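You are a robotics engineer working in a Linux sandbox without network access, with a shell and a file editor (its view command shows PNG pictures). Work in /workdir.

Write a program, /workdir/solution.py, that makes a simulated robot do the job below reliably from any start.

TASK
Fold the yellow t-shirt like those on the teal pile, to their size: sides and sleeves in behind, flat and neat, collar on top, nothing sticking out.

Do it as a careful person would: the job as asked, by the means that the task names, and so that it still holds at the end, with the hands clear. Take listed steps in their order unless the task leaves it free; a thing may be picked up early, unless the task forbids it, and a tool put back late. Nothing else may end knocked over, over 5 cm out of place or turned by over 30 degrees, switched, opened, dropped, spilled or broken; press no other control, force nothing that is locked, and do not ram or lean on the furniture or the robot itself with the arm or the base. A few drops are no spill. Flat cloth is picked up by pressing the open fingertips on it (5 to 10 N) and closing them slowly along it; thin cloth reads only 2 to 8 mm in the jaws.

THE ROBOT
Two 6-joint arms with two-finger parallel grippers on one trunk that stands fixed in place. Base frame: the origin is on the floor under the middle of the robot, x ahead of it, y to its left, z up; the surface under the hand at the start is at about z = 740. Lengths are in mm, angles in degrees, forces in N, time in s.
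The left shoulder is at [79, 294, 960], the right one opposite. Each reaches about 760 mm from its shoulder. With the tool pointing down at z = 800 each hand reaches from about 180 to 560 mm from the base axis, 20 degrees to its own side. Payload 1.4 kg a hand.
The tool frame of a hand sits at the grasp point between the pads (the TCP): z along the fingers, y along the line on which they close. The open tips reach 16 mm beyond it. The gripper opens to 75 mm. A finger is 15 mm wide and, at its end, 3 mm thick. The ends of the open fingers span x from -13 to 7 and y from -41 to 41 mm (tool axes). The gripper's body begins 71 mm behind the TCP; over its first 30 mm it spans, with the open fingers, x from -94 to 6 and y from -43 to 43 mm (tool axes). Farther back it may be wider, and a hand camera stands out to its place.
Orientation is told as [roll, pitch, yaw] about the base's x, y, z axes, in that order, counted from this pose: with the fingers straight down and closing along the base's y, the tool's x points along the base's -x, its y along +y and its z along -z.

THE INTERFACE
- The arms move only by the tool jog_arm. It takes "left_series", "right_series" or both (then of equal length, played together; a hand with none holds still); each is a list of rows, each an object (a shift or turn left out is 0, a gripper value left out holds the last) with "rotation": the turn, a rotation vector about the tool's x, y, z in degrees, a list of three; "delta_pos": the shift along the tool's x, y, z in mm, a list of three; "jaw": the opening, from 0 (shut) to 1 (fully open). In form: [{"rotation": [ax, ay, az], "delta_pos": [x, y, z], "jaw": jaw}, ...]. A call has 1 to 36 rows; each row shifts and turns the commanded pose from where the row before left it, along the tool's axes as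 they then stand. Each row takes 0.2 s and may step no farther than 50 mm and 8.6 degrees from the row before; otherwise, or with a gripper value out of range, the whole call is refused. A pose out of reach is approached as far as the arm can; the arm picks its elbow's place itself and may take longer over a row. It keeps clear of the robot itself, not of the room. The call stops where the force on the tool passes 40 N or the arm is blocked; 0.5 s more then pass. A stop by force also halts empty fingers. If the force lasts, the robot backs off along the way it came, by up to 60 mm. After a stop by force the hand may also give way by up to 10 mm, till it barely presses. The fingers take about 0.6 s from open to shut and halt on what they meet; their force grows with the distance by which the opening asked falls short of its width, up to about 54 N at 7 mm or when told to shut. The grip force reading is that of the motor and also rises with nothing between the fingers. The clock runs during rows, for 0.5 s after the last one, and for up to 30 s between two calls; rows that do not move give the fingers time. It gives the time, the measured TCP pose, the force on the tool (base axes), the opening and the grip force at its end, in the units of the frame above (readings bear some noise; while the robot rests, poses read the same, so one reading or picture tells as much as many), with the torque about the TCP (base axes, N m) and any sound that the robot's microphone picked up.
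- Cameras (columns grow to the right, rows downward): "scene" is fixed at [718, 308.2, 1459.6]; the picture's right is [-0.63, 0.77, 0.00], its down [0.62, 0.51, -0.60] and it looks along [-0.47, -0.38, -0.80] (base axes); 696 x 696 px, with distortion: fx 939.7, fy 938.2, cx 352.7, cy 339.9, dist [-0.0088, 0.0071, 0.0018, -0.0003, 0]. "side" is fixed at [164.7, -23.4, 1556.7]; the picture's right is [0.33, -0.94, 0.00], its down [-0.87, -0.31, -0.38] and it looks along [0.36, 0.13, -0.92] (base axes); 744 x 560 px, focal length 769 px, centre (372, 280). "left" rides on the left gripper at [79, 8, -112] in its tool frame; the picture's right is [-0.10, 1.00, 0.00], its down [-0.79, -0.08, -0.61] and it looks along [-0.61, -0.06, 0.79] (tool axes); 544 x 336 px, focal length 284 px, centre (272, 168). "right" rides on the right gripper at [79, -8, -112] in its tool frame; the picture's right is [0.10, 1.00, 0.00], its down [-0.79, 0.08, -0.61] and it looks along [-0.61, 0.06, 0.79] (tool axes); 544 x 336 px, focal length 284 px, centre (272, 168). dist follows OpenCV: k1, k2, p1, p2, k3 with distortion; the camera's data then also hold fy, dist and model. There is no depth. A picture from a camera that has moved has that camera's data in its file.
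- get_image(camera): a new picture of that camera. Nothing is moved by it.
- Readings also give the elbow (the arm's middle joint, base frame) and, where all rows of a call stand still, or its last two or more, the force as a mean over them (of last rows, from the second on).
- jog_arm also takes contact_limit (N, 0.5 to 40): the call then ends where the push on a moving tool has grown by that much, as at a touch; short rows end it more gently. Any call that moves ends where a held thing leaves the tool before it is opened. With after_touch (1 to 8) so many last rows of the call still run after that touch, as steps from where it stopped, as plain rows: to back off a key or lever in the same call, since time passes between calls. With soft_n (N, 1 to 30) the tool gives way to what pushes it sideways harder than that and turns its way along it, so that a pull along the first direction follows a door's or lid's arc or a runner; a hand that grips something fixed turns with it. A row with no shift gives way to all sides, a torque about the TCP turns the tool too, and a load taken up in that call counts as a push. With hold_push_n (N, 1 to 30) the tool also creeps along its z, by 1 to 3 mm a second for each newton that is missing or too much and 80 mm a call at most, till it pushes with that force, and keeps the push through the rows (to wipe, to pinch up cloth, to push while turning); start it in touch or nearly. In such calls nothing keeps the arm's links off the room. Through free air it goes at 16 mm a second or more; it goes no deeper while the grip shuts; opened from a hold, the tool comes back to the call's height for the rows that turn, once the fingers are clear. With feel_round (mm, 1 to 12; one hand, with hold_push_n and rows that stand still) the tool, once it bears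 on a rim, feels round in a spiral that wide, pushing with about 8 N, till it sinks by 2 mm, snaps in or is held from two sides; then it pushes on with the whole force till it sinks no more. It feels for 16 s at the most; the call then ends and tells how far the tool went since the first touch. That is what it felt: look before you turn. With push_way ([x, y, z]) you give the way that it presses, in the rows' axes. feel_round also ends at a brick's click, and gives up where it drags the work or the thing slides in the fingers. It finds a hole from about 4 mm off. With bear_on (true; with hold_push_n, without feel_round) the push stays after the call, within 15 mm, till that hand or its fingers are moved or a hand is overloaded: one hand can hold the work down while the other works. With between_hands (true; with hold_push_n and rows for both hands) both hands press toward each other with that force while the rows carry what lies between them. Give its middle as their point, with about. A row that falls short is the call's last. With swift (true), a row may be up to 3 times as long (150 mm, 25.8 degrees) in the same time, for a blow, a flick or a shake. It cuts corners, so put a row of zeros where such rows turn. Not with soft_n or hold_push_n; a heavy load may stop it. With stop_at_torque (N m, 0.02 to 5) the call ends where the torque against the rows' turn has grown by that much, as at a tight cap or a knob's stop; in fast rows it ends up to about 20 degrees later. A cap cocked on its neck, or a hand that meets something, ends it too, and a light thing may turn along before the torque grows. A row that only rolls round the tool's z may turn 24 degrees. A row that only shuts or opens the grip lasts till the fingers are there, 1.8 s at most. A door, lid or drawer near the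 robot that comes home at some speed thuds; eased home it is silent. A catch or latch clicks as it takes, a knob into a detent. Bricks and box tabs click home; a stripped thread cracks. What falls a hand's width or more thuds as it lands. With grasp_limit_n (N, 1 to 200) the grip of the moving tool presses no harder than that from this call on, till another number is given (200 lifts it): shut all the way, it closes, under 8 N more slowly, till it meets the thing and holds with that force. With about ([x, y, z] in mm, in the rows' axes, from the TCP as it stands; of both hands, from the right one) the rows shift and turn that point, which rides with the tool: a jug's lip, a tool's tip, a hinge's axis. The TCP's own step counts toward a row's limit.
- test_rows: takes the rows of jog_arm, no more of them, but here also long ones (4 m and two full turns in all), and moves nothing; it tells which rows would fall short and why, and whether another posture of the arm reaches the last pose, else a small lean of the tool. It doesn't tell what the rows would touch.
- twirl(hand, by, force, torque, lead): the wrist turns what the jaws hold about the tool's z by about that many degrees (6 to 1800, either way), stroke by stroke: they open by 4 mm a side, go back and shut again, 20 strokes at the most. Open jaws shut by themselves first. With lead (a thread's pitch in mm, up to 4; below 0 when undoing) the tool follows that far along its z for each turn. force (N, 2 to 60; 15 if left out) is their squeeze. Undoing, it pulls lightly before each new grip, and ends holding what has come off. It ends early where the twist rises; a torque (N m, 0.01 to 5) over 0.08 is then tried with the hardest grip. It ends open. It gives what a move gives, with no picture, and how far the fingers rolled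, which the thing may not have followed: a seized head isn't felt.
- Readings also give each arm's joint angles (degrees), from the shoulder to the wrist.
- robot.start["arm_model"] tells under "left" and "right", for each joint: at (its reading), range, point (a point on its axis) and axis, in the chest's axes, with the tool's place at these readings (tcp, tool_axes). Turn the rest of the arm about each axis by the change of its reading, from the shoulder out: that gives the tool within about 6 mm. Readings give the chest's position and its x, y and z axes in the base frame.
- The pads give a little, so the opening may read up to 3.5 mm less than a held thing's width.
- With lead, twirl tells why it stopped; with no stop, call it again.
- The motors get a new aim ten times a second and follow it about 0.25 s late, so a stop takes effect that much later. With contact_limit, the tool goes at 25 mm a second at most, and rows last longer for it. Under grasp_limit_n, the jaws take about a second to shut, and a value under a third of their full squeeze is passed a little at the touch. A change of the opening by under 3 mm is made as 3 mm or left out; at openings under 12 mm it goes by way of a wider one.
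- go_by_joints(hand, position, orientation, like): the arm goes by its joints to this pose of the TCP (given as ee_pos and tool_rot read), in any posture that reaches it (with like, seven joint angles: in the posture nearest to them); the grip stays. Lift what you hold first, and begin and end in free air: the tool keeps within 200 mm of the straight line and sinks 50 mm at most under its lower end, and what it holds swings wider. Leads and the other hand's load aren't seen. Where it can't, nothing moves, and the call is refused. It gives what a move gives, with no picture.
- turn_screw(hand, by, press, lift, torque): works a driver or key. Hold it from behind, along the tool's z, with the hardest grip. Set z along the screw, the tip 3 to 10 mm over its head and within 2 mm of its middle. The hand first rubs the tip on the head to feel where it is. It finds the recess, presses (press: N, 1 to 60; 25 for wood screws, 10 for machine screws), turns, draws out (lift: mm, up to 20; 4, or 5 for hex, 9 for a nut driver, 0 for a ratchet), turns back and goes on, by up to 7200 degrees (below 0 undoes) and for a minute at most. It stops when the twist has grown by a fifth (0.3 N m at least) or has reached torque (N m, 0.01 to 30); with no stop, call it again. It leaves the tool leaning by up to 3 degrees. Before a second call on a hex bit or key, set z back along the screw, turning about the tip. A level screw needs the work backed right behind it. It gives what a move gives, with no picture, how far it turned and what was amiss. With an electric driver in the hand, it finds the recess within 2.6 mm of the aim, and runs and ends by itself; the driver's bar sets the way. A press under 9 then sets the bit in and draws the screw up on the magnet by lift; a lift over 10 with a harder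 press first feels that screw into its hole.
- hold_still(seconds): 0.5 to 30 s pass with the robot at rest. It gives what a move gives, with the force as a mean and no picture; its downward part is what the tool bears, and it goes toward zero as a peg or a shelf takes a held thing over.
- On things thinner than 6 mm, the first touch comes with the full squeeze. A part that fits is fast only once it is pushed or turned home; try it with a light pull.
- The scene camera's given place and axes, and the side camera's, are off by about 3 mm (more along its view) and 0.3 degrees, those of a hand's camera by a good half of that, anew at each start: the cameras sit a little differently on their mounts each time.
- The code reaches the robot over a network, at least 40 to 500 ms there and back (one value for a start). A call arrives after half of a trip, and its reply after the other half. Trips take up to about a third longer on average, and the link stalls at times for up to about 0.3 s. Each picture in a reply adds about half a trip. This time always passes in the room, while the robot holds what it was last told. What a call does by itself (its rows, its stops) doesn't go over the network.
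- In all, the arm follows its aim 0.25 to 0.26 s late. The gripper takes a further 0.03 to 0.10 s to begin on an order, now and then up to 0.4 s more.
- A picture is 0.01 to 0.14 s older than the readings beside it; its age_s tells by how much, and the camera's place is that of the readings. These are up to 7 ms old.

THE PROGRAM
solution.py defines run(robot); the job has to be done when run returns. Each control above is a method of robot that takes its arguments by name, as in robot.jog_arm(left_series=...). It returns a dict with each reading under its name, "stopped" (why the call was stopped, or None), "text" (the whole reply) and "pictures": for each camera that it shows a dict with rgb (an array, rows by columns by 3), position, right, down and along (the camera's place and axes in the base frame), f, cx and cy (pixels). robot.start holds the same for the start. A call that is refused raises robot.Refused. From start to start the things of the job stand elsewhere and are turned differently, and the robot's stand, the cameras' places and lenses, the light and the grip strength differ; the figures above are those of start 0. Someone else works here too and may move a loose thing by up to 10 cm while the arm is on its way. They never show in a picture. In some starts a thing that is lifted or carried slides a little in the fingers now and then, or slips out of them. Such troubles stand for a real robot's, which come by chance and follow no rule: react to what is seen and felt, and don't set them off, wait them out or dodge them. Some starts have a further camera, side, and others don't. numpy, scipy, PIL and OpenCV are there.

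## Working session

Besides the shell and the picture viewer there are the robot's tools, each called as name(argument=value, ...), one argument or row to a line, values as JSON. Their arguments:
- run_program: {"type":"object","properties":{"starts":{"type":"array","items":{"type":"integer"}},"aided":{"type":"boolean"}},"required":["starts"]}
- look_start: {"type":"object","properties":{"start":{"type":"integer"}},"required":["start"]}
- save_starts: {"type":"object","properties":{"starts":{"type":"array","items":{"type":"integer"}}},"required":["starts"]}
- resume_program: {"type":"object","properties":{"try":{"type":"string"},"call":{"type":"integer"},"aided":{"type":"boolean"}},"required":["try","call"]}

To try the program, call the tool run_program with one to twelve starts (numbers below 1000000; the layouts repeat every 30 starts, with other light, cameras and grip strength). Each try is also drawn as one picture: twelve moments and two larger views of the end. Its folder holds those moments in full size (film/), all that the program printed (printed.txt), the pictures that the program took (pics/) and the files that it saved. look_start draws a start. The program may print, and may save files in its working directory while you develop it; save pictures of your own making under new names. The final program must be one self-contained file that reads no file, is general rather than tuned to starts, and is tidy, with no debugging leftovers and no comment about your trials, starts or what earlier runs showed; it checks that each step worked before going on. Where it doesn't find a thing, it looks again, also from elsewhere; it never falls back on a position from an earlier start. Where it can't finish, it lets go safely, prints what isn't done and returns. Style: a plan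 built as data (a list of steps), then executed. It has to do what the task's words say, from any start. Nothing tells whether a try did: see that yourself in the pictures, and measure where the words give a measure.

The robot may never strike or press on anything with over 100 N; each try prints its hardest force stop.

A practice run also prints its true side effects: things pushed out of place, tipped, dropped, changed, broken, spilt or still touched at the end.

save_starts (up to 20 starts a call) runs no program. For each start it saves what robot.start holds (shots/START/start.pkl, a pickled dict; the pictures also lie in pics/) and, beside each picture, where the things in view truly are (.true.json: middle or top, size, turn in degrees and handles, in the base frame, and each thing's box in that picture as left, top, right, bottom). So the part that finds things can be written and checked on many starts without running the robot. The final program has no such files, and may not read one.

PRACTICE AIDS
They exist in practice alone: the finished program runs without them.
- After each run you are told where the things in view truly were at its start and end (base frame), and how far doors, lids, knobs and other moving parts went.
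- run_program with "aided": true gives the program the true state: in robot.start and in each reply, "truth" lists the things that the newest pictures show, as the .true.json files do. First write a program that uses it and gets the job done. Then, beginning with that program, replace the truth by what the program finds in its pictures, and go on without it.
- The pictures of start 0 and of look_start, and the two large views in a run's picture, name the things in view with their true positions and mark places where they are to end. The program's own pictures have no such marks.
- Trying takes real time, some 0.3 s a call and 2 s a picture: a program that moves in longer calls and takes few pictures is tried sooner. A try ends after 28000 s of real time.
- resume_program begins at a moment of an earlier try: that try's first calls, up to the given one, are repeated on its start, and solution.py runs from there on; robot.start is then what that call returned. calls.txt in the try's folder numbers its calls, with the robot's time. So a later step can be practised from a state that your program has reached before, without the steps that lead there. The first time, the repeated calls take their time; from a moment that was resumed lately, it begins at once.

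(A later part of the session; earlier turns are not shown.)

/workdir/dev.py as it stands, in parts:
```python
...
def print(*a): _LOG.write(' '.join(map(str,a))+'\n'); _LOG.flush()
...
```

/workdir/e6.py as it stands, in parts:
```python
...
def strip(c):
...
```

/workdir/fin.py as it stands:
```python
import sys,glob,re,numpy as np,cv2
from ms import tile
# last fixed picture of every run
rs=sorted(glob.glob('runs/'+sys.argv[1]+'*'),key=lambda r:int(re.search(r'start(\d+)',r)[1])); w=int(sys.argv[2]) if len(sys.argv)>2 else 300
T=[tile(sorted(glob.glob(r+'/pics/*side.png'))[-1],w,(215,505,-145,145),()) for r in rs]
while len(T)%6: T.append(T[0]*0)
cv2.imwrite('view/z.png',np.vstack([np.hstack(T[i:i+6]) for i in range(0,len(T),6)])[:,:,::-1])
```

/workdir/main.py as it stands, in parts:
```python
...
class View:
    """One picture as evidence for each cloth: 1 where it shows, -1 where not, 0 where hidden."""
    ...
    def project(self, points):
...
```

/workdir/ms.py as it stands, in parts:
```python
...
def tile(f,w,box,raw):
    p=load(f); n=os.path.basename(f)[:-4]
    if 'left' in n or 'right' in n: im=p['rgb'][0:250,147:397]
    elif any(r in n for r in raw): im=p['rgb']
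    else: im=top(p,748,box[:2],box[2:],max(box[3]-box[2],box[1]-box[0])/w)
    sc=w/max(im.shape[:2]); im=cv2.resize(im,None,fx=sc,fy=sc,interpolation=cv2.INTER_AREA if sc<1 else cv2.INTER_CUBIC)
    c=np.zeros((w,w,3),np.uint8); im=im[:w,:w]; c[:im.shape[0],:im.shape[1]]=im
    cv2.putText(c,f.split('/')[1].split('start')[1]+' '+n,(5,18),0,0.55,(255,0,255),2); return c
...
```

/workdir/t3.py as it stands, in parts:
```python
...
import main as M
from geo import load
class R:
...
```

```bash
cd /workdir && python3 wd.py 029; for i in 22 11 20 29 16; do echo == $i; grep -E 'LOOK|SLID|Could not|Not done|folded to|!!|Traceback|INJ|PINCHED' runs/029_start$i/log.txt | cut -c1-170; done; for i in 0 25 5; do grep -E 'pinch:' runs/029_start$i/log.txt | sed -n 3,4p | cut -c1-160; done; python3 fin.py 029 300
```

```text
029 0   lr[174 176 172 170 167] t28 c[175 182 187 187] 191x195 t37 p[176 184 190 195] 196x195 t28 d21 cuffs-25,-47 hem298 neck298 
029 3   lr[175 174 168 168 170] t26 c[174 176 183 180] 183x194 t41 p[174 177 185 187] 188x196 t28 d14 cuffs-33,-22 hem305 neck298 {slip:{1:(right,0.3)}}
029 5   lr[163 165 169 171 173] t29 c[183 180 182 184] 186x194 t38 p[182 183 187 187] 190x195 t27 d15 cuffs-7,-27 hem313 neck300 
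029 11  lr[181 172 171 170 169] t28 c[177 186 197 202] 202x187 t42 p[176 185 199 208] 209x192 t34 d32 cuffs-14,-41 hem297 neck295 {slip:{1:(left,0.5)}}
029 13  lr[173 173 171 173 175] t25 c[173 178 179 181] 185x193 t43 p[170 176 180 189] 189x195 t28 d11 cuffs-23,-42 hem299 neck295 {slip:{3:(right,0.8)}}
029 16  lr[163 167 157 154 154] t37 c[170 172 172 169] 177x191 t38 p[170 173 174 173] 182x190 t32 d18 cuffs-40,-44 hem302 neck301 {noside:1}
029 20  lr[209 198 191 187 184] t33 c[203 210 218 222] 225x195 t37 p[202 209 218 225] 226x201 t31 d36 cuffs91,-28 hem318 neck295 {slip:{2:(left,0.55)}}
029 22  lr[ 94 260 230 237 245] t32 c[271 223 223 224] 292x362 t33 p[271 223 223 224] 292x362 t33 d49 cuffs205,-11 hem270 neck643 {noside:1}
029 24  lr[171 171 167 171 174] t32 c[171 175 178 182] 184x197 t45 p[170 176 180 189] 191x197 t31 d12 cuffs-22,0 hem309 neck298 {slip:{2:(right,0.8)}}
029 25  lr[169 170 166 166 169] t33 c[176 173 174 173] 177x196 t39 p[174 174 177 180] 180x202 t29 d10 cuffs-37,-21 hem313 neck288 
029 26  lr[172 171 168 168 164] t34 c[174 176 183 180] 184x196 t41 p[174 179 184 188] 188x200 t29 d17 cuffs-26,-27 hem309 neck290 {slip:{3:(left,0.3)}}
029 29  lr[174 177 174 175 177] t32 c[181 189 194 191] 198x201 t46 p[186 191 194 199] 201x208 t37 d23 cuffs-27,-18 hem314 neck293 {slip:{3:(right,0.6)}}
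== 22
[9] LOOK ('right',) [366.0, -32.0] 49.7 seen 0.71 like 0.763 L [145, 183, 137, 229, 146] R [71, 117, 64, 14, 90] s -48 402 rect [452.0, 372.0]
Could not lay the shirt ready for its left side: the shirt has been moved
[21] LOOK () [312.0, 66.0] 5.7 seen 0.77 like 0.857 L [150, 148, 189, 229, 130] R [136, 143, 198, 232, 146] s 0 402 rect [403.0, 468.0]
Could not lay the shirt ready for its right side: the shirt has been moved
[33] LOOK () [314.0, 70.0] 4.7 seen 0.81 like 0.969 L [147, 146, 189, 229, 147] R [139, 144, 197, 231, 146] s -3 399 rect [403.0, 468.0]
SLID to [270.0, 53.0] 0.0
[47] LOOK () [266.0, 59.0] -1.0 seen 0.74 like 0.848 L [148, 146, 187, 229, 128] R [147, 139, 190, 228, 143] s -5 395 rect [401.0, 469.0]
Could not fold the right side in: the shirt has been moved
[60] LOOK () [265.0, 58.0] -0.7 seen 0.77 like 0.871 L [148, 146, 185, 229, 130] R [148, 139, 191, 231, 146] s -3 395 rect [400.0, 471.0]
Could not fold the right side in: the shirt has been moved
[73] LOOK () [266.0, 59.0] -1.0 seen 0.76 like 0.874 L [147, 146, 187, 229, 128] R [149, 140, 191, 231, 145] s -4 395 rect [401.0, 470.0]
Could not fold the right side in: the shirt has been moved
[86] LOOK () [267.0, 61.0] -1.3 seen 0.78 like 0.969 L [146, 145, 189, 229, 142] R [150, 140, 191, 229, 146] s -3 396 rect [401.0, 469.0]
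PINCHED [('right', 3.0, 53.7), ('left', 3.3, 38.6)]
[106] LOOK ('left', 'right', 'collar') [327.0, 81.0] 6.7 seen 1.00 like 0.592 L [138, 101, 108, 115] R [135, 126, 117, 108] s -52 264 rect [317.0, 299.0]
[114] LOOK ('right',) [255.0, 53.0] -2.3 seen 0.70 like 0.753 L [146, 147, 148, 231, 0] R [85, 80, 82, 0, 0] s 0 316 rect [317.0, 321.0]
Could not lay the shirt ready for its left side: the shirt has been moved
[126] LOOK ('right',) [260.0, 51.0] -1.3 seen 0.75 like 0.815 L [147, 147, 185, 229, 130] R [85, 80, 84, 0, 0] s 0 392 rect [393.0, 324.0]
Could not lay the shirt ready for its left side: the shirt has been moved
[138] LOOK ('right',) [264.0, 51.0] -1.7 seen 0.81 like 0.973 L [148, 148, 190, 229, 144] R [85, 79, 83, 89, 85] s -4 396 rect [401.0, 325.0]
SLID to [266.0, -8.0] 0.0
[152] LOOK ('left', 'right') [255.0, -35.0] 29.3 seen 0.72 like 0.724 L [83, 158, 90, 79, 82] R [72, 116, 143, 48, 0] s 0 389 rect [389.0, 326.0]
Not done: fold the right side in; fold the collar end over; pat the packet flat; have the packet at the teal ones' size and shape
== 11
[3] LOOK () [255.0, -62.0] 14.3 seen 0.99 like 0.987 L [150, 149, 190, 233, 146] R [149, 149, 189, 232, 146] s -1 396 rect [397.0, 471.0]
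SLID to [270.0, 8.0] 0.0
[11] LOOK () [270.0, 4.0] 0.3 seen 0.96 like 0.983 L [147, 148, 189, 229, 146] R [151, 147, 188, 228, 140] s -1 396 rect [397.0, 467.0]
PINCHED [('right', 3.0, 54.8), ('left', 3.9, 20.9)]
INJECTED
Could not fold the right side in: injected
[29] LOOK () [268.0, -1.0] 0.7 seen 0.94 like 0.961 L [144, 145, 186, 228, 146] R [130, 147, 192, 225, 137] s -1 396 rect [397.0, 457.0]
PINCHED [('right', 3.7, 33.8), ('left', 3.2, 15.6)]
[54] LOOK ('right',) [267.0, -14.0] 2.0 seen 0.94 like 0.965 L [146, 146, 187, 227, 146] R [81, 79, 81, 83, 83] s -1 396 rect [397.0, 314.0]
PINCHED [('left', 3.0, 38.4), ('right', 2.3, 55.2)]
[71] LOOK ('left', 'right') [263.0, -4.0] 2.0 seen 0.96 like 0.976 L [88, 86, 84, 84, 84] R [91, 84, 86, 85, 84] s 0 396 rect [396.0, 181.0]
PINCHED [('left', 3.5, 21.6), ('right', 3.9, 11.4)]
[92] LOOK ('left', 'right', 'collar') [244.0, -20.0] 10.3 seen 0.95 like 0.891 L [88, 93, 98, 99] R [88, 91, 100, 102] s 10 196 rect [187.0, 202.0]
SLID to [285.0, 0.0] 0.0
[100] LOOK ('left', 'right', 'collar') [281.0, 9.0] -1.7 seen 0.95 like 0.898 L [88, 92, 96, 97] R [87, 91, 101, 105] s 9 197 rect [190.0, 205.0]
[109] LOOK ('left', 'right', 'collar') [279.0, 9.0] -2.0 seen 0.96 like 0.898 L [89, 92, 96, 100] R [87, 91, 102, 106] s 6 197 rect [192.0, 208.0]
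[117] LOOK ('left', 'right', 'collar') [279.0, 9.0] -2.0 seen 0.96 like 0.897 L [89, 92, 96, 100] R [87, 91, 103, 107] s 6 197 rect [192.0, 208.0]
[125] LOOK ('left', 'right', 'collar') [279.0, 9.0] -2.0 seen 0.96 like 0.898 L [89, 92, 96, 100] R [87, 91, 103, 107] s 6 197 rect [192.0, 208.0]
[133] LOOK ('left', 'right', 'collar') [279.0, 9.0] -2.0 seen 0.96 like 0.898 L [89, 92, 96, 100] R [87, 91, 102, 107] s 6 197 rect [192.0, 208.0]
[141] LOOK ('left', 'right', 'collar') [279.0, 9.0] -2.0 seen 0.96 like 0.897 L [89, 92, 96, 100] R [87, 91, 102, 107] s 6 197 rect [192.0, 208.0]
Not done: have the packet at the teal ones' size and shape
== 20
[3] LOOK () [219.0, -7.0] -9.3 seen 0.99 like 0.984 L [149, 149, 191, 233, 145] R [150, 150, 191, 233, 146] s -2 394 rect [397.0, 473.0]
SLID to [270.0, 8.0] 0.0
[11] LOOK () [272.0, -5.0] 1.7 seen 0.99 like 0.986 L [149, 149, 191, 233, 144] R [150, 149, 189, 229, 143] s 0 394 rect [395.0, 471.0]
PINCHED [('right', 3.4, 47.8), ('left', 3.4, 36.5)]
[28] LOOK ('right',) [269.0, -10.0] 2.0 seen 0.96 like 0.959 L [147, 146, 185, 230, 142] R [86, 82, 79, 81, 83] s 1 394 rect [394.0, 318.0]
PINCHED [('left', 3.1, 49.2), ('right', 2.3, 40.6)]
INJECTED
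Could not fold the left side in: injected
[46] LOOK ('left', 'right') [263.0, 19.0] -0.7 seen 0.98 like 0.862 L [109, 100, 98, 96, 93] R [103, 97, 92, 90, 89] s 2 394 rect [393.0, 214.0]
PINCHED [('left', 3.6, 52.3), ('right', 3.6, 52.2)]
[71] LOOK ('left', 'right', 'collar') [251.0, 11.0] 3.3 seen 0.96 like 0.827 L [101, 107, 116, 123] R [100, 100, 102, 100] s 7 200 rect [196.0, 225.0]
SLID to [285.0, 0.0] 0.0
[79] LOOK ('left', 'right', 'collar') [287.0, 12.0] -3.7 seen 0.96 like 0.843 L [98, 104, 114, 123] R [96, 96, 99, 99] s 5 201 rect [198.0, 223.0]
[88] LOOK ('left', 'right', 'collar') [285.0, 13.0] -4.0 seen 0.97 like 0.831 L [104, 109, 117, 123] R [98, 98, 101, 103] s 1 200 rect [200.0, 226.0]
[96] LOOK ('left', 'right', 'collar') [285.0, 13.0] -4.0 seen 0.97 like 0.831 L [104, 109, 117, 123] R [98, 98, 101, 103] s 1 200 rect [200.0, 226.0]
[104] LOOK ('left', 'right', 'collar') [285.0, 13.0] -4.0 seen 0.97 like 0.831 L [104, 109, 117, 123] R [98, 98, 101, 103] s 1 200 rect [200.0, 226.0]
[112] LOOK ('left', 'right', 'collar') [285.0, 13.0] -4.0 seen 0.97 like 0.831 L [104, 109, 117, 123] R [98, 98, 101, 103] s 1 200 rect [200.0, 226.0]
[120] LOOK ('left', 'right', 'collar') [285.0, 13.0] -4.0 seen 0.97 like 0.831 L [104, 109, 117, 123] R [98, 98, 101, 103] s 1 200 rect [200.0, 226.0]
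Not done: have the packet at the teal ones' size and shape
== 29
[3] LOOK () [267.0, 107.0] 11.0 seen 0.99 like 0.987 L [149, 149, 190, 232, 146] R [149, 149, 190, 233, 147] s 0 395 rect [396.0, 471.0]
SLID to [270.0, 48.0] 0.0
[11] LOOK () [271.0, 48.0] -0.7 seen 0.98 like 0.973 L [151, 148, 188, 224, 140] R [146, 147, 188, 230, 143] s 1 394 rect [394.0, 466.0]
PINCHED [('right', 3.1, 46.0), ('left', 4.7, 5.2)]
[28] LOOK ('right',) [268.0, 43.0] -0.7 seen 0.97 like 0.967 L [147, 147, 188, 231, 142] R [84, 82, 81, 84, 87] s 1 393 rect [393.0, 320.0]
SLID to [266.0, -8.0] 0.0
[36] LOOK ('right',) [263.0, -5.0] 0.3 seen 0.94 like 0.938 L [153, 146, 184, 217, 137] R [79, 83, 82, 83, 85] s 4 392 rect [389.0, 316.0]
PINCHED [('left', 3.6, 5.8), ('right', 2.6, 51.2)]
[53] LOOK ('left', 'right') [258.0, 12.0] -2.0 seen 0.97 like 0.965 L [84, 86, 85, 85, 85] R [85, 86, 84, 84, 84] s 4 392 rect [389.0, 173.0]
PINCHED [('left', 3.1, 50.9), ('right', 3.4, 34.8)]
INJECTED
Could not fold the collar end over: injected
[71] LOOK ('left', 'right') [259.0, 10.0] -1.3 seen 0.94 like 0.923 L [84, 89, 89, 86, 83] R [88, 87, 85, 89, 90] s 8 386 rect [379.0, 179.0]
PINCHED [('left', 3.6, 41.8), ('right', 3.1, 50.7)]
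[88] LOOK ('left', 'right', 'collar') [241.0, -3.0] 3.7 seen 0.94 like 0.901 L [87, 95, 95, 95] R [92, 93, 99, 85] s 0 198 rect [201.0, 198.0]
SLID to [285.0, 0.0] 0.0
[96] LOOK ('left', 'right', 'collar') [287.0, 3.0] -2.0 seen 0.94 like 0.906 L [87, 94, 94, 95] R [89, 92, 101, 83] s 0 199 rect [200.0, 198.0]
[105] LOOK ('left', 'right', 'collar') [284.0, -6.0] -0.3 seen 0.96 like 0.898 L [90, 97, 97, 99] R [91, 93, 96, 96] s -2 203 rect [208.0, 200.0]
The shirt is folded to about 208 x 200 mm.
== 16
[9] LOOK () [322.0, 90.0] 3.3 seen 0.91 like 0.983 L [148, 148, 196, 229, 146] R [147, 148, 196, 228, 146] s 0 395 rect [397.0, 468.0]
SLID to [270.0, 113.0] 0.0
[17] LOOK () [266.0, 111.0] 1.7 seen 0.92 like 0.981 L [148, 147, 192, 229, 141] R [146, 147, 189, 229, 146] s 0 396 rect [397.0, 469.0]
SLID to [270.0, 8.0] 0.0
[31] LOOK () [266.0, 1.0] 0.3 seen 0.91 like 0.950 L [157, 150, 192, 223, 141] R [132, 153, 164, 214, 127] s -1 395 rect [397.0, 459.0]
SLID to [270.0, 98.0] 0.0
[42] LOOK () [274.0, 102.0] -0.7 seen 0.95 like 0.973 L [147, 147, 192, 227, 141] R [148, 147, 191, 220, 146] s 1 396 rect [396.0, 462.0]
PINCHED [('right', 2.9, 20.5), ('left', 3.6, 7.9)]
[68] LOOK ('right',) [266.0, 85.0] 1.3 seen 0.93 like 0.935 L [142, 142, 186, 223, 135] R [76, 80, 76, 80, 81] s -1 396 rect [398.0, 309.0]
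SLID to [266.0, -8.0] 0.0
[79] LOOK ('right',) [258.0, -12.0] -0.3 seen 0.87 like 0.924 L [156, 149, 192, 214, 135] R [65, 84, 87, 83, 85] s 2 395 rect [394.0, 321.0]
PINCHED [('left', 3.2, 59.1), ('right', 2.9, 58.9)]
[102] LOOK ('left', 'right') [261.0, 10.0] -3.3 seen 0.88 like 0.957 L [80, 90, 84, 82, 83] R [84, 85, 84, 80, 85] s 0 395 rect [397.0, 175.0]
PINCHED [('left', 4.0, 22.5), ('right', 3.2, 24.1)]
[123] LOOK ('left', 'right', 'collar') [242.0, 15.0] -6.7 seen 0.93 like 0.941 L [89, 91, 88, 87] R [90, 88, 89, 90] s 8 199 rect [192.0, 182.0]
SLID to [285.0, 0.0] 0.0
[131] LOOK ('left', 'right', 'collar') [288.0, -2.0] -1.0 seen 0.90 like 0.944 L [89, 89, 89, 87] R [90, 90, 87, 90] s 9 199 rect [191.0, 185.0]
[140] LOOK ('left', 'right', 'collar') [286.0, -6.0] -0.7 seen 0.89 like 0.944 L [90, 91, 89, 86] R [90, 90, 86, 89] s 7 199 rect [193.0, 185.0]
The shirt is folded to about 193 x 185 mm.
[21 78s t=28.0] pinch:573 l cmd=[282.0, -65.0, 717.0] tip=[287.1, -84.8, 741.3] rot=[-1.0, -0.0, 0.0] F=[2.0, -4.0, 10.0] w=2.9 g=33.6
[21 78s t=28.0] pinch:573 r cmd=[543.0, -152.0, 712.0] tip=[559.4, -151.0, 743.7] rot=[-1.0, -13.0, -32.0] F=[-3.0, -2.0, 8.0] w=2.6 g=33.1
[21 81s t=30.6] pinch:573 l cmd=[285.0, -115.0, 718.0] tip=[291.1, -135.9, 747.7] rot=[-2.0, -1.0, 1.0] F=[1.0, -3.0, 9.0] w=3.0 g=40.2
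[21 81s t=30.6] pinch:573 r cmd=[556.0, -191.0, 711.0] tip=[573.3, -191.8, 743.8] rot=[-0.0, -13.0, -32.0] F=[-3.0, -3.0, 7.0] w=3.4 g=42.6
[25 89s t=29.2] pinch:573 l cmd=[282.0, -122.0, 715.0] tip=[288.0, -143.3, 745.0] rot=[-2.0, -1.0, 2.0] F=[-1.0, 1.0, 8.0] w=2.7 g=57.3
[25 89s t=29.2] pinch:573 r cmd=[549.0, -189.0, 713.0] tip=[563.6, -190.1, 742.6] rot=[-1.0, -11.0, -31.0] F=[-4.0, -2.0, 8.0] w=3.4 g=51.9Traceback (most recent call last):
  File "/workdir/fin.py", line 5, in <module>
    T=[tile(sorted(glob.glob(r+'/pics/*side.png'))[-1],w,(215,505,-145,145),()) for r in rs]
       ~~~~^^^^^^^^^^^^^^^^^^^^^^^^^^^^^^^^^^^^^^^^^^^^^^^^^^^^^^^^^^^^^^^^^^^^
  File "/workdir/ms.py", line 7, in tile
    else: im=top(p,748,box[:2],box[2:],max(box[3]-box[2],box[1]-box[0])/w)
             ^^^
NameError: name 'top' is not defined
```

View /workdir/view/z.png

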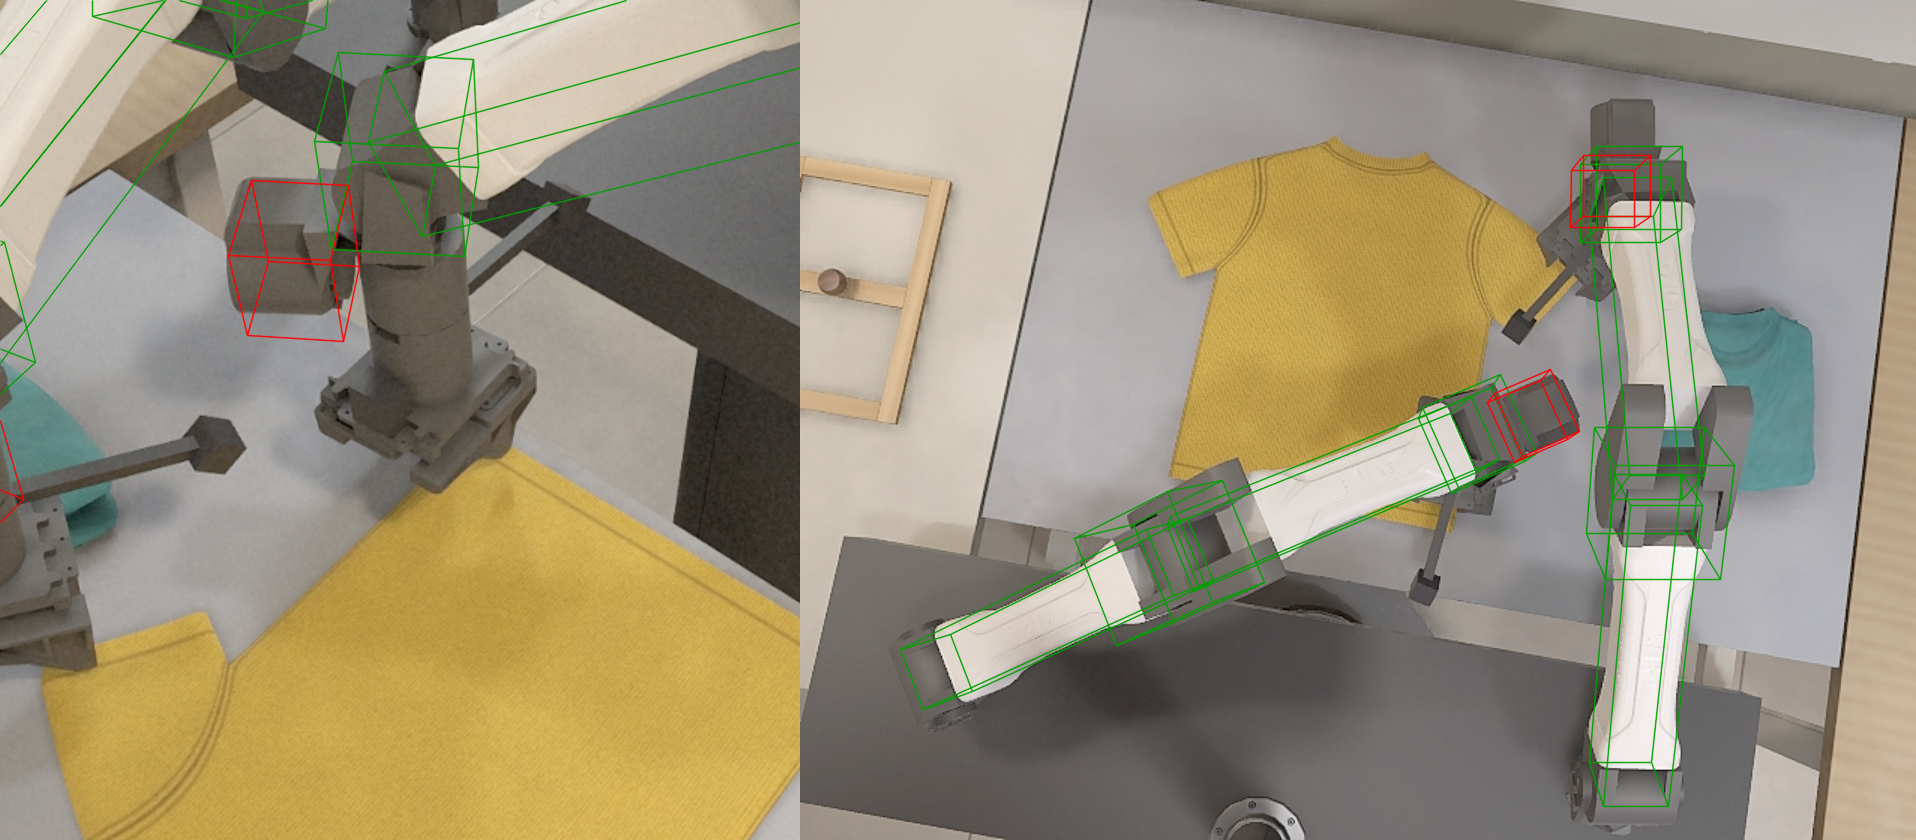

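```bash
cd /workdir && cat ms.py; grep -l "geo" *.py | tr '\n' ' '; ls __pycache__ 2>/dev/null; cat st.py | head -30; sed -n 1,12p wd.py
```

```text
import sys,glob,os,numpy as np,cv2
from vw import *
def tile(f,w,box,raw):
    p=load(f); n=os.path.basename(f)[:-4]
    if 'left' in n or 'right' in n: im=p['rgb'][0:250,147:397]
    elif any(r in n for r in raw): im=p['rgb']
    else: im=top(p,748,box[:2],box[2:],max(box[3]-box[2],box[1]-box[0])/w)
    sc=w/max(im.shape[:2]); im=cv2.resize(im,None,fx=sc,fy=sc,interpolation=cv2.INTER_AREA if sc<1 else cv2.INTER_CUBIC)
    c=np.zeros((w,w,3),np.uint8); im=im[:w,:w]; c[:im.shape[0],:im.shape[1]]=im
    cv2.putText(c,f.split('/')[1].split('start')[1]+' '+n,(5,18),0,0.55,(255,0,255),2); return c
if __name__=='__main__':
    import argparse
    a=argparse.ArgumentParser(); a.add_argument('runs'); a.add_argument('-s',nargs='*'); a.add_argument('-l',type=int,default=0); a.add_argument('-i',nargs='*',type=int); a.add_argument('-c',type=int,default=0); a.add_argument('-w',type=int,default=400); a.add_argument('-b',nargs=4,type=int,default=(190,730,-240,300)); a.add_argument('-r',nargs='*',default=())
    a=a.parse_args(); rows=[]
    for r in sorted(glob.glob('runs/'+a.runs+'*'),key=lambda r:(r.split('_')[0],int(''.join(c for c in r.split('start')[1].split('_')[0] if c.isdigit())))):
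        fs=[f for f in sorted(glob.glob(r+'/pics/*.png')) if not os.path.basename(f).startswith('000') and (not a.s or any(s in os.path.basename(f) for s in a.s))]
        if a.i: fs=[fs[i] for i in a.i if -len(fs)<=i<len(fs)]
        rows.append([tile(f,a.w,a.b,a.r) for f in fs[-a.l:]])
    if a.c:
        t=sum(rows,[]); rows=[t[i:i+a.c] for i in range(0,len(t),a.c)]
    n=max(map(len,rows))
    cv2.imwrite('view/z.png',np.vstack([np.hstack(r+[np.zeros((a.w,a.w,3),np.uint8)]*(n-len(r))) for r in rows])[:,:,::-1])
main.py main_017.py main_021.py main_025.py main_026.py solution.py t3.py tmpl.py vw.py import sys,glob,re,numpy as np,cv2
from ms import tile
# the side picture of the last look in a stage
rs=sorted(glob.glob('runs/'+sys.argv[1]+'*'),key=lambda r:int(re.search(r'start(\d+)',r)[1])); stage=sys.argv[2]; which=[int(a) for a in sys.argv[3:]] or [-1]
T={k:[] for k in which}
for r in rs:
    ns=[]; c=0
    for l in open(r+'/log.txt'):
        c+='TRUTH' in l or 'SIDEPIC' in l
        m=re.search(r'\[(\d+)\] LOOK \((.*?)\)',l)
        if m and ''.join(x.strip(" '")[:1] for x in m[2].split(','))==stage: ns.append(c)
    for k in which:
        if not ns or not -len(ns)<=k<len(ns): T[k].append(None); continue
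        f=sorted(glob.glob(r+'/pics/*side.png'))[ns[k]]
        T[k].append(tile(f,300,(225,515,-145,145),()) if 'c' in stage else tile(f,420,(245,665,-210,210),())[:,90:330] if stage=='lr' else tile(f,320,(235,685,-190,260),()))
z=next(t for k in which for t in T[k] if t is not None)*0; rows=[]
for i in range(0,len(rs),6):
    for k in which:
        t=[z if a is None else a for a in T[k][i:i+6]]; rows.append(np.hstack(t+[z]*(6-len(t))))
cv2.imwrite('view/z.png',np.vstack(rows)[:,:,::-1])
import sys,glob,re,os,pickle,numpy as np,cv2
import main
from main import *
from vw import load
def prof(f,stage,o,a):
    v=[View(load(f))]; fo=('left','right','collar') if 'c' in stage else ('left','right')
    fr=Frame(o,a); g=Grid(-40,430,150,1.0); m=np.uint8(v[0].sample('yellow',fr.at(g.s,g.t,thickness(fo)+(3 if 'c' in stage else 0)))>0)
    m=cv2.morphologyEx(m,cv2.MORPH_OPEN,np.ones((3,3))); n,lab=cv2.connectedComponents(m); m=lab==lab[140,150]
    w=m.sum(1); t=g.t[m]; s=g.s[m]
    return w,t.max()-t.min()+1,s.max()-s.min()+1,m.sum()
for run in sys.argv[1:]:
  R=[]
```

```bash
cd /workdir && cat vw.py; mv geo.py armbox.py; sed -i 's/from geo import load/from armbox import load/' t3.py; cat > geo.py <<'E'
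import numpy as np,cv2,json
def load(f):
    p=json.load(open(f[:-4]+'.json')); p['rgb']=cv2.imread(f)[:,:,::-1].copy()
    for k in('position','right','down','along'): p[k]=np.array(p[k])
    return p
def top(p,z,xr,yr,cell):
    import main
    x,y=np.meshgrid(np.arange(xr[1],xr[0],-cell),np.arange(yr[1],yr[0],-cell),indexing='ij')
    px,_=main.View(p).project(np.stack([x,y,np.full_like(x,z)],-1))
    return cv2.remap(p['rgb'],px,None,cv2.INTER_CUBIC)
E
python3 fin.py 029 300 && cp view/z.png view/a.png && python3 -c "
import cv2,numpy as np,glob
from ms import tile
a=cv2.imread('view/a.png')
r='runs/029_start22/pics/'; fs=sorted(glob.glob(r+'*.png'))[4:7]
b=np.hstack([cv2.resize(i,(int(i.shape[1]*400/i.shape[0]),400)) for i in map(cv2.imread,fs)])
b=np.pad(b,((0,0),(0,max(0,1800-b.shape[1])),(0,0)))[:,:1800]
cv2.imwrite('view/z.png',np.vstack([a,b]))"
```

```text
import sys,json,glob,numpy as np,cv2,os
from geo import *
def load(f):
    p=json.load(open(f[:-4]+'.json')); p['rgb']=cv2.imread(f)[:,:,::-1].copy(); return p
def sheet(run,sel=None,out='view/sheet.png',cols=4,w=450,box=(120,780,-330,400),raw=('left','right')):
    ims=[]
    for f in sorted(glob.glob(run+'/pics/*.png')):
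        n=os.path.basename(f)[:-4]
        if n.startswith('000') and not (sel and n in sel): continue
        if sel and not any(s in n for s in sel): continue
        p=load(f)
        if any(r in n for r in raw): im=p['rgb']
        else: im=top(p,745,box[:2],box[2:],max(box[3]-box[2],box[1]-box[0])/w)
        sc=w/max(im.shape[:2]); im=cv2.resize(im,None,fx=sc,fy=sc,interpolation=cv2.INTER_AREA)
        h=int(w*0.92); c=np.zeros((h,w,3),np.uint8); im=im[:h,:w]; c[:im.shape[0],:im.shape[1]]=im
        cv2.putText(c,n,(5,20),0,0.6,(255,0,255),2); ims.append(c)
    while len(ims)%cols: ims.append(np.zeros_like(ims[0]))
    cv2.imwrite(out,np.vstack([np.hstack(ims[i:i+cols]) for i in range(0,len(ims),cols)])[:,:,::-1])
if __name__=='__main__':
    import argparse
    a=argparse.ArgumentParser(); a.add_argument('run'); a.add_argument('-s',nargs='*'); a.add_argument('-c',type=int,default=4); a.add_argument('-w',type=int,default=450); a.add_argument('-b',nargs=4,type=int,default=(120,780,-330,400)); a.add_argument('-r',nargs='*',default=('left','right')); a.add_argument('-o',default='view/sheet.png')
    a=a.parse_args(); sheet(a.run,a.s,a.o,a.c,a.w,a.b,a.r)
```

View /workdir/view/z.png

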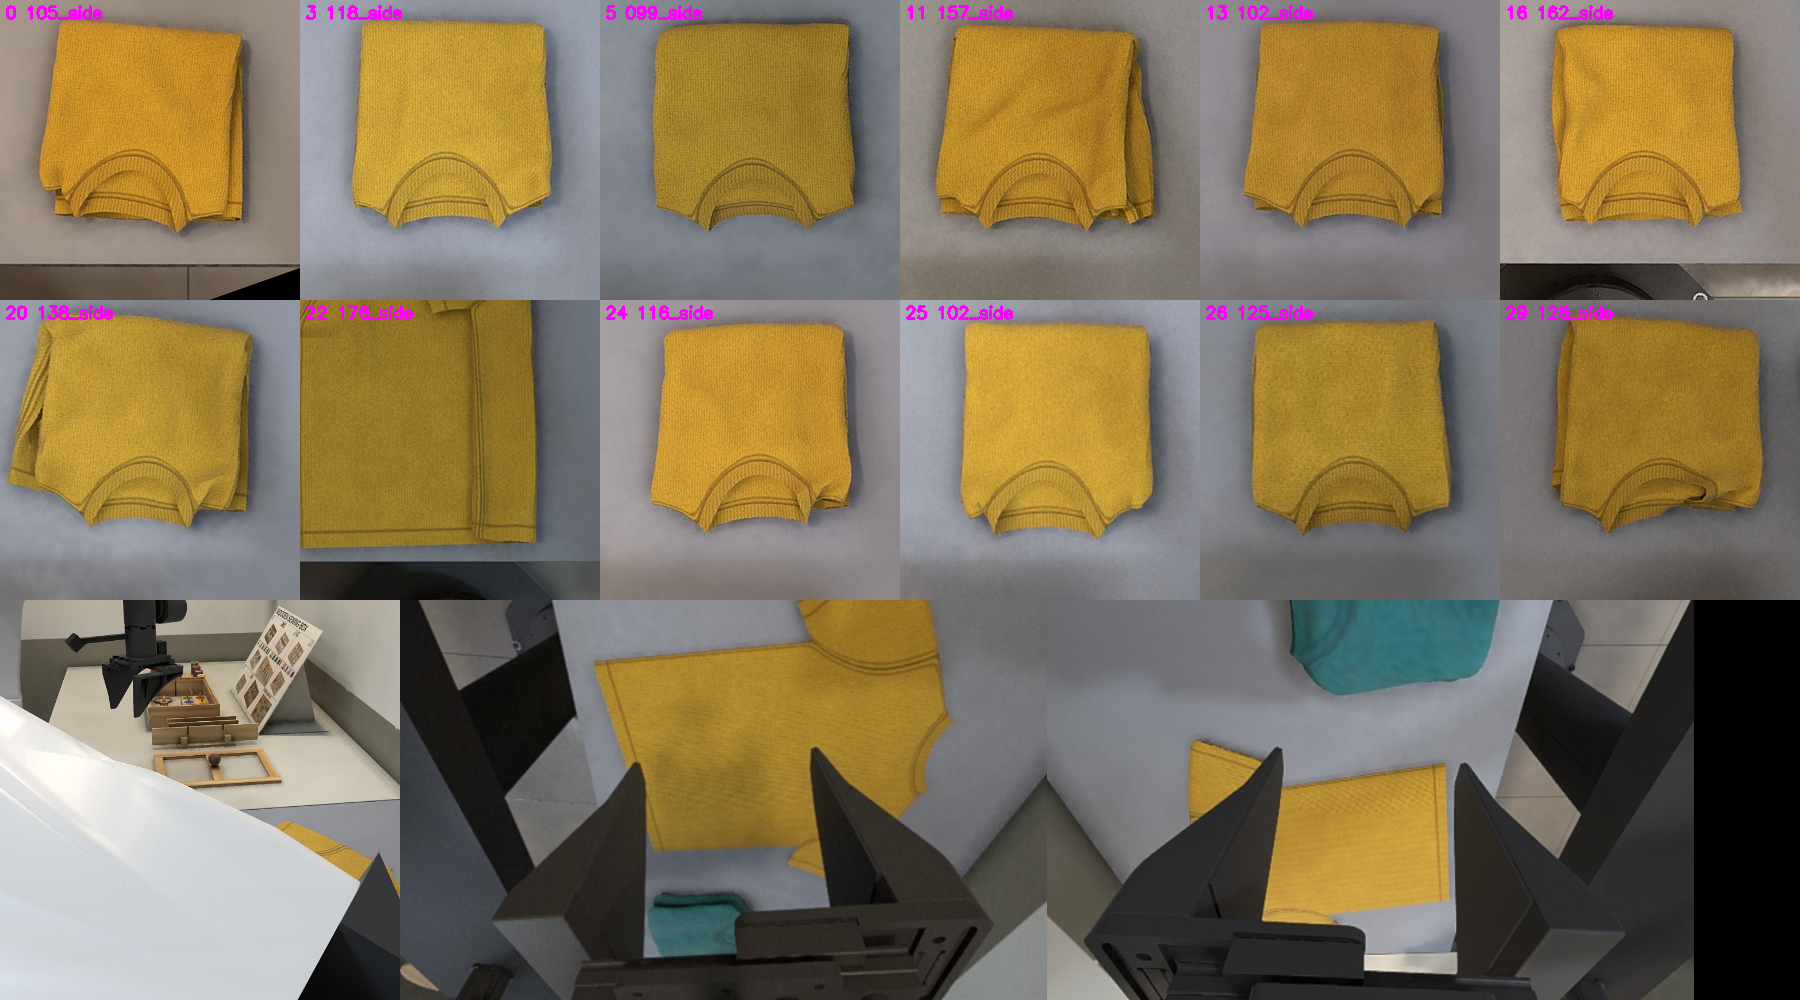

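```bash
cd /workdir && awk '/^\[71\] TRUTH/,/^\[92\] LOOK/' runs/029_start11/log.txt | cut -c1-175 | sed 's/ g=.*//' ; python3 - <<'E'
import cv2,numpy as np,glob
from ms import tile
r='runs/029_start11/pics/'; fs=sorted(glob.glob(r+'*.png'))
i=[k for k,f in enumerate(fs) if 'side' in f]
sel=[f for f in fs if 82<=int(f.split('/')[-1][:3])<=112 and 'scene' not in f]
print([s.split('/')[-1] for s in sel])
T=[tile(f,300,(215,675,-230,230),()) for f in sel][:12]
while len(T)%6: T.append(T[0]*0)
cv2.imwrite('view/z.png',np.vstack([np.hstack(T[i:i+6]) for i in range(0,len(T),6)])[:,:,::-1])
E
```

```text
['084_side.png', '088_side.png', '089_left.png', '090_right.png', '094_left.png', '095_right.png', '098_left.png', '099_right.png', '108_side.png', '111_side.png']
```

View /workdir/view/z.png

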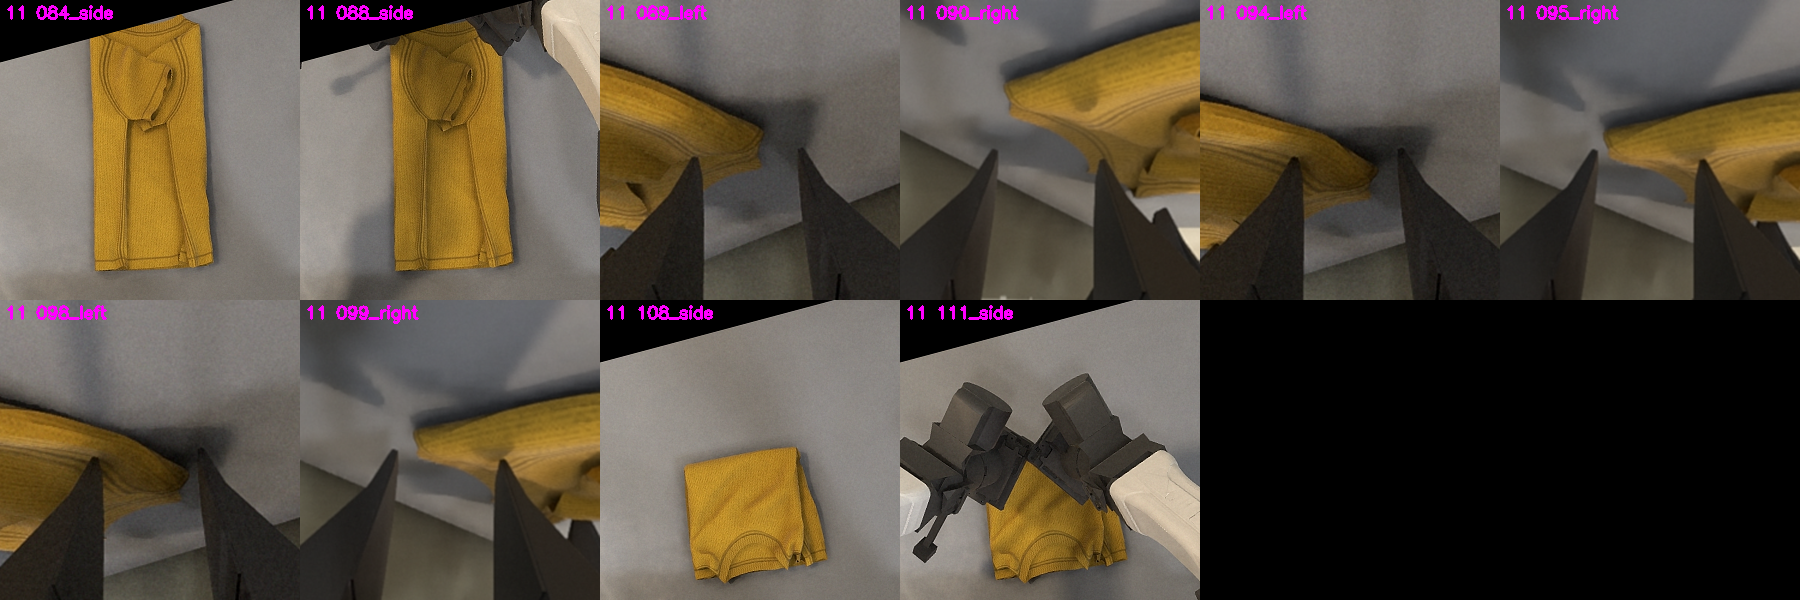

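```bash
cd /workdir && awk '/^\[71\] LOOK/,/^\[92\] LOOK/' runs/029_start11/log.txt | cut -c1-175 | sed 's/ g=.*//;s/^\[[0-9]* [0-9]*s t=[0-9.]*\]//' | grep -v park; python3 - <<'E'
import re,glob,numpy as np
# rotation and shift of the hem in the collar fold, from the true corners
for d in sorted(glob.glob('/workdir/runs/02[569]_*')):
    T=None;prev=None;off={}
    for l in open(d+'/log.txt'):
        m=re.search(r'TRUTH top (\S+) c (\[.*?\]) (\[\[.*\]\]) (\[.*\])',l)
        if m: T=(np.array(eval(m[3])),np.array(eval(m[4])))
        m=re.search(r'OFFSET (\w+) 0 (\[.*?\])',l)
        if m: off[m[1][0]]=[int(v) for v in eval(m[2])]
        m=re.search(r'LOOK \((.*?)\) (\[.*?\]) (\S+)',l)
        if m:
            st=''.join(x.strip(" '")[:1] for x in m[1].split(','))
            if st=='lrc' and prev and prev[0]=='lr':
                a,b=prev[1],T; h0,h1=a[0][:2,:2],b[0][:2,:2]
                ang=lambda h:np.degrees(np.arctan2(*(h[1]-h[0])[::-1]))-90
                hm=h1.mean(0); u=np.array([np.cos(np.radians(prev[2])),np.sin(np.radians(prev[2]))])
                print(d[14:],'hem shift',(hm-h0.mean(0)).round(),'turn %.1f'%(ang(h1)-ang(h0)),'neck-mid y',round(b[1][1]-a[1][1]+(a[1][0]-b[1][0])*np.tan(np.radians(prev[2]))),'frame',prev[2],'->',m[3],off)
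            prev=(st,T,float(m[3]))
E
```

```text
[71] LOOK ('left', 'right') [263.0, -4.0] 2.0 seen 0.96 like 0.976 L [88, 86, 84, 84, 84] R [91, 84, 86, 85, 84] s 0 396 rect [396.0, 181.0]
 pinch:568 l cmd=[624.0, 174.0, 873.0] tip=[627.3, 178.7, 877.7] rot=[1.0, -33.0, -52.0] F=[-8.0, 0.0, -2.0] w=43.0
 pinch:568 r cmd=[625.0, -155.0, 874.0] tip=[619.8, -156.7, 875.1] rot=[0.0, -36.0, 56.0] F=[8.0, 0.0, 0.0] w=43.2
 set_down:535 l cmd=[624.0, 84.0, 770.0] tip=[625.0, 84.4, 774.3] rot=[-0.0, -32.0, -53.0] F=[-2.0, 0.0, 2.0] w=43.0
 set_down:535 r cmd=[625.0, -65.0, 771.0] tip=[624.2, -62.5, 776.6] rot=[-0.0, -37.0, 58.0] F=[-1.0, 0.0, 1.0] w=43.2
[74] TRUTH top 768.0 c [464.0, 1.0, 747.0] [[265.0, -71.0, 760.0], [267.0, 40.0, 756.0], [572.0, -30.0, 755.0], [555.0, 41.0, 757.0]] [642.0, 4.0, 742.0]
[75] OFFSET left 0 [5.0, 7.0] tip [625.0, 84.0, 774.0]
[76] OFFSET right 0 [-1.0, 5.0] tip [624.0, -63.0, 777.0]
 set_down:544 l cmd=[618.0, 76.0, 770.0] tip=[614.7, 79.9, 761.2] rot=[-1.0, -31.0, -52.0] F=[8.0, -2.0, -2.0] w=43.0
 set_down:544 r cmd=[626.0, -71.0, 771.0] tip=[625.3, -68.0, 775.0] rot=[-0.0, -36.0, 57.0] F=[4.0, 1.0, 0.0] w=43.2
 touch:284 l cmd=[618.0, 76.0, 746.0] tip=[621.5, 77.5, 753.9] rot=[0.0, -33.0, -53.0] F=[2.0, -1.0, 2.0] w=43.0
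 touch:284 r cmd=[626.0, -71.0, 747.0] tip=[625.3, -68.7, 752.8] rot=[-0.0, -36.0, 57.0] F=[-7.0, -2.0, 2.0] w=43.2
[79] OFFSET left 0 [10.0, 7.0] tip [622.0, 78.0, 754.0]
[80] OFFSET right 0 [-2.0, 8.0] tip [625.0, -69.0, 753.0]
 set_down:544 l cmd=[611.0, 76.0, 770.0] tip=[610.4, 78.7, 764.9] rot=[-1.0, -32.0, -52.0] F=[11.0, -3.0, -2.0] w=43.0
 set_down:544 r cmd=[628.0, -75.0, 771.0] tip=[622.4, -74.1, 761.8] rot=[1.0, -35.0, 56.0] F=[1.0, 0.0, -1.0] w=43.2
 touch:284 l cmd=[611.0, 76.0, 746.0] tip=[614.3, 76.8, 753.1] rot=[0.0, -33.0, -53.0] F=[-2.0, 1.0, 3.0] w=43.0
 touch:284 r cmd=[628.0, -75.0, 747.0] tip=[628.2, -72.2, 754.5] rot=[-1.0, -36.0, 57.0] F=[1.0, -0.0, 1.0] w=43.2
[83] OFFSET left 0 [11.0, 8.0] tip [614.0, 77.0, 753.0]
[84] OFFSET right 0 [-2.0, 8.0] tip [628.0, -72.0, 755.0]
 pinch:573 l cmd=[567.0, 81.0, 704.0] tip=[603.6, 67.6, 750.5] rot=[-0.0, -33.0, -52.0] F=[2.0, -0.0, 9.0] w=3.7
 pinch:573 r cmd=[579.0, -78.0, 702.0] tip=[612.1, -65.7, 740.5] rot=[-0.0, -36.0, 57.0] F=[3.0, -0.0, 6.0] w=3.9
 pinch:574 l cmd=[604.0, 68.0, 750.0] tip=[606.7, 67.1, 755.0] rot=[-0.0, -33.0, -52.0] F=[-4.0, 2.0, 1.0] w=3.5
 pinch:574 r cmd=[612.0, -66.0, 739.0] tip=[615.0, -64.1, 743.0] rot=[-0.0, -37.0, 57.0] F=[3.0, 1.0, 1.0] w=3.9
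PINCHED [('left', 3.5, 21.6), ('right', 3.9, 11.4)]
 carry:592 l cmd=[288.0, 64.0, 785.0] tip=[290.9, 64.4, 786.9] rot=[23.0, -28.0, -128.0] F=[2.0, -2.0, -2.0] w=3.5
 carry:592 r cmd=[308.0, -75.0, 773.0] tip=[309.6, -75.3, 774.7] rot=[-23.0, -28.0, 133.0] F=[2.0, 1.0, -0.0] w=3.9
 lay_down:605 l cmd=[288.0, 64.0, 785.0] tip=[290.3, 63.6, 786.2] rot=[23.0, -28.0, -129.0] F=[-0.0, 0.0, 1.0] w=26.5
 lay_down:605 r cmd=[308.0, -75.0, 773.0] tip=[308.0, -75.5, 773.9] rot=[-23.0, -28.0, 133.0] F=[-0.0, -1.0, 1.0] w=26.0
 lay_down:606 l cmd=[272.0, 90.0, 834.0] tip=[270.4, 90.7, 831.2] rot=[22.0, -28.0, -129.0] F=[0.0, -1.0, -2.0] w=26.5
 lay_down:606 r cmd=[293.0, -102.0, 822.0] tip=[290.5, -102.6, 819.5] rot=[-22.0, -28.0, 133.0] F=[-1.0, 1.0, -3.0] w=26.0
[91] TRUTH top 782.0 c [350.0, 3.0, 752.0] [[271.0, -97.0, 754.0], [256.0, 39.0, 750.0], [334.0, -15.0, 744.0], [321.0, 39.0, 753.0]] [260.0, -9.0, 748.0]
[92] LOOK ('left', 'right', 'collar') [244.0, -20.0] 10.3 seen 0.95 like 0.891 L [88, 93, 98, 99] R [88, 91, 100, 102] s 10 196 rect [187.0, 202.0]
025_start13 hem shift [-6. -2.] turn 5.9 neck-mid y 3 frame -0.3 -> 181.7 {'r': [0, 0], 'l': [4, 7]}
025_start14 hem shift [-4. -6.] turn 6.1 neck-mid y -5 frame -0.3 -> 185.7 {'r': [1, 0], 'l': [9, 8]}
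025_start15 hem shift [4. 1.] turn -0.1 neck-mid y -2 frame 2.0 -> 182.3 {'r': [2, -5], 'l': [5, 3]}
025_start17 hem shift [ 0. -4.] turn 2.0 neck-mid y -1 frame 0.7 -> 185.3 {'r': [0, -2], 'l': [0, -11]}
025_start18 hem shift [-14.   0.] turn 3.0 neck-mid y 7 frame -0.3 -> 181.0 {'r': [1, 5], 'l': [-3, -2]}
025_start23 hem shift [-6.  4.] turn -1.5 neck-mid y 1 frame 2.3 -> 181.0 {'r': [0, 1], 'l': [-1, 9]}
025_start25 hem shift [4. 2.] turn -0.8 neck-mid y 5 frame -1.3 -> 175.7 {'r': [2, -12], 'l': [-5, -2]}
025_start27 hem shift [1. 1.] turn 1.6 neck-mid y 2 frame -1.7 -> 177.0 {'r': [3, -7], 'l': [2, -3]}
025_start28 hem shift [-6. -2.] turn 2.1 neck-mid y -6 frame 0.0 -> 180.7 {'r': [0, -2], 'l': [7, 1]}
025_start39 hem shift [-18.  -1.] turn 2.0 neck-mid y 0 frame -0.7 -> 181.3 {'r': [-3, -4], 'l': [-3, -7]}
025_start4 hem shift [-2. -2.] turn -0.0 neck-mid y 2 frame -0.3 -> 179.3 {'r': [7, -1], 'l': [5, 5]}
025_start5 hem shift [-6.  2.] turn -6.3 neck-mid y 1 frame 2.7 -> 178.3 {'r': [8, -12], 'l': [-1, 4]}
026_start0 hem shift [ 0. -8.] turn 4.4 neck-mid y 7 frame 0.0 -> 1.0 {'r': [2, -6], 'l': [0, -2]}
026_start1 hem shift [-3. 10.] turn -5.0 neck-mid y 3 frame 2.3 -> -0.7 {'r': [5, -2], 'l': [0, 7]}
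026_start10 hem shift [-1. -6.] turn 2.8 neck-mid y 2 frame 1.3 -> 4.0 {'r': [-3, 4], 'l': [-2, 5]}
026_start12 hem shift [-2.  4.] turn -2.7 neck-mid y -2 frame 0.3 -> -2.0 {'r': [-2, -1], 'l': [0, 2]}
026_start19 hem shift [-2.  0.] turn 1.0 neck-mid y 2 frame -0.7 -> -0.3 {'r': [-2, 7], 'l': [-3, -3]}
026_start2 hem shift [-8.  0.] turn 1.2 neck-mid y 1 frame 1.3 -> 4.7 {'r': [-2, 4], 'l': [4, 3]}
026_start21 hem shift [-1. -1.] turn 3.8 neck-mid y -10 frame 1.0 -> 5.3 {'r': [0, -2], 'l': [9, 6]}
026_start6 hem shift [-21.   6.] turn -5.7 neck-mid y 5 frame 0.0 -> -5.0 {'r': [6, 1], 'l': [-1, -2]}
026_start7 hem shift [ 5. -5.] turn 0.0 neck-mid y 0 frame -1.3 -> -0.3 {'r': [-1, 7], 'l': [3, 3]}
026_start8 hem shift [0. 1.] turn 3.8 neck-mid y -4 frame -1.0 -> 1.7 {'r': [4, -3], 'l': [-1, -4]}
026_start9 hem shift [-11.   8.] turn -7.9 neck-mid y -4 frame -3.7 -> -8.3 {'r': [27, -27], 'l': [3, 0]}
029_start0 hem shift [ -8. -14.] turn 4.8 neck-mid y 5 frame -1.7 -> 1.0 {'r': [1, -4], 'l': [-4, -2]}
029_start11 hem shift [ -2. -14.] turn 7.3 neck-mid y 0 frame 2.0 -> 10.3 {'r': [-2, 8], 'l': [11, 8]}
029_start13 hem shift [ 3. -2.] turn 2.8 neck-mid y -1 frame -0.7 -> 1.7 {'r': [0, 1], 'l': [5, 6]}
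029_start16 hem shift [-10.   5.] turn -0.8 neck-mid y -2 frame -3.3 -> -6.7 {'r': [15, -11], 'l': [0, -10]}
029_start20 hem shift [8. 8.] turn 1.8 neck-mid y -4 frame -0.7 -> 3.3 {'r': [-1, -4], 'l': [1, 1]}
029_start24 hem shift [ 0. -8.] turn 1.9 neck-mid y 0 frame 0.7 -> 1.0 {'r': [0, -4], 'l': [6, 1]}
029_start25 hem shift [4. 4.] turn -5.6 neck-mid y 4 frame -0.7 -> -6.7 {'r': [8, -13], 'l': [-4, -2]}
029_start26 hem shift [0. 6.] turn -4.3 neck-mid y -2 frame -1.0 -> -2.7 {'r': [10, -4], 'l': [6, 5]}
029_start29 hem shift [-0.  2.] turn 0.9 neck-mid y -13 frame -1.3 -> 3.7 {'r': [4, -3], 'l': [14, 3]}
029_start3 hem shift [ 2. -2.] turn -0.6 neck-mid y -4 frame 1.0 -> 1.3 {'r': [-6, 5], 'l': [-1, -5]}
029_start5 hem shift [-2. -6.] turn -2.2 neck-mid y 6 frame 3.0 -> 0.3 {'r': [7, -9], 'l': [-1, 5]}
```

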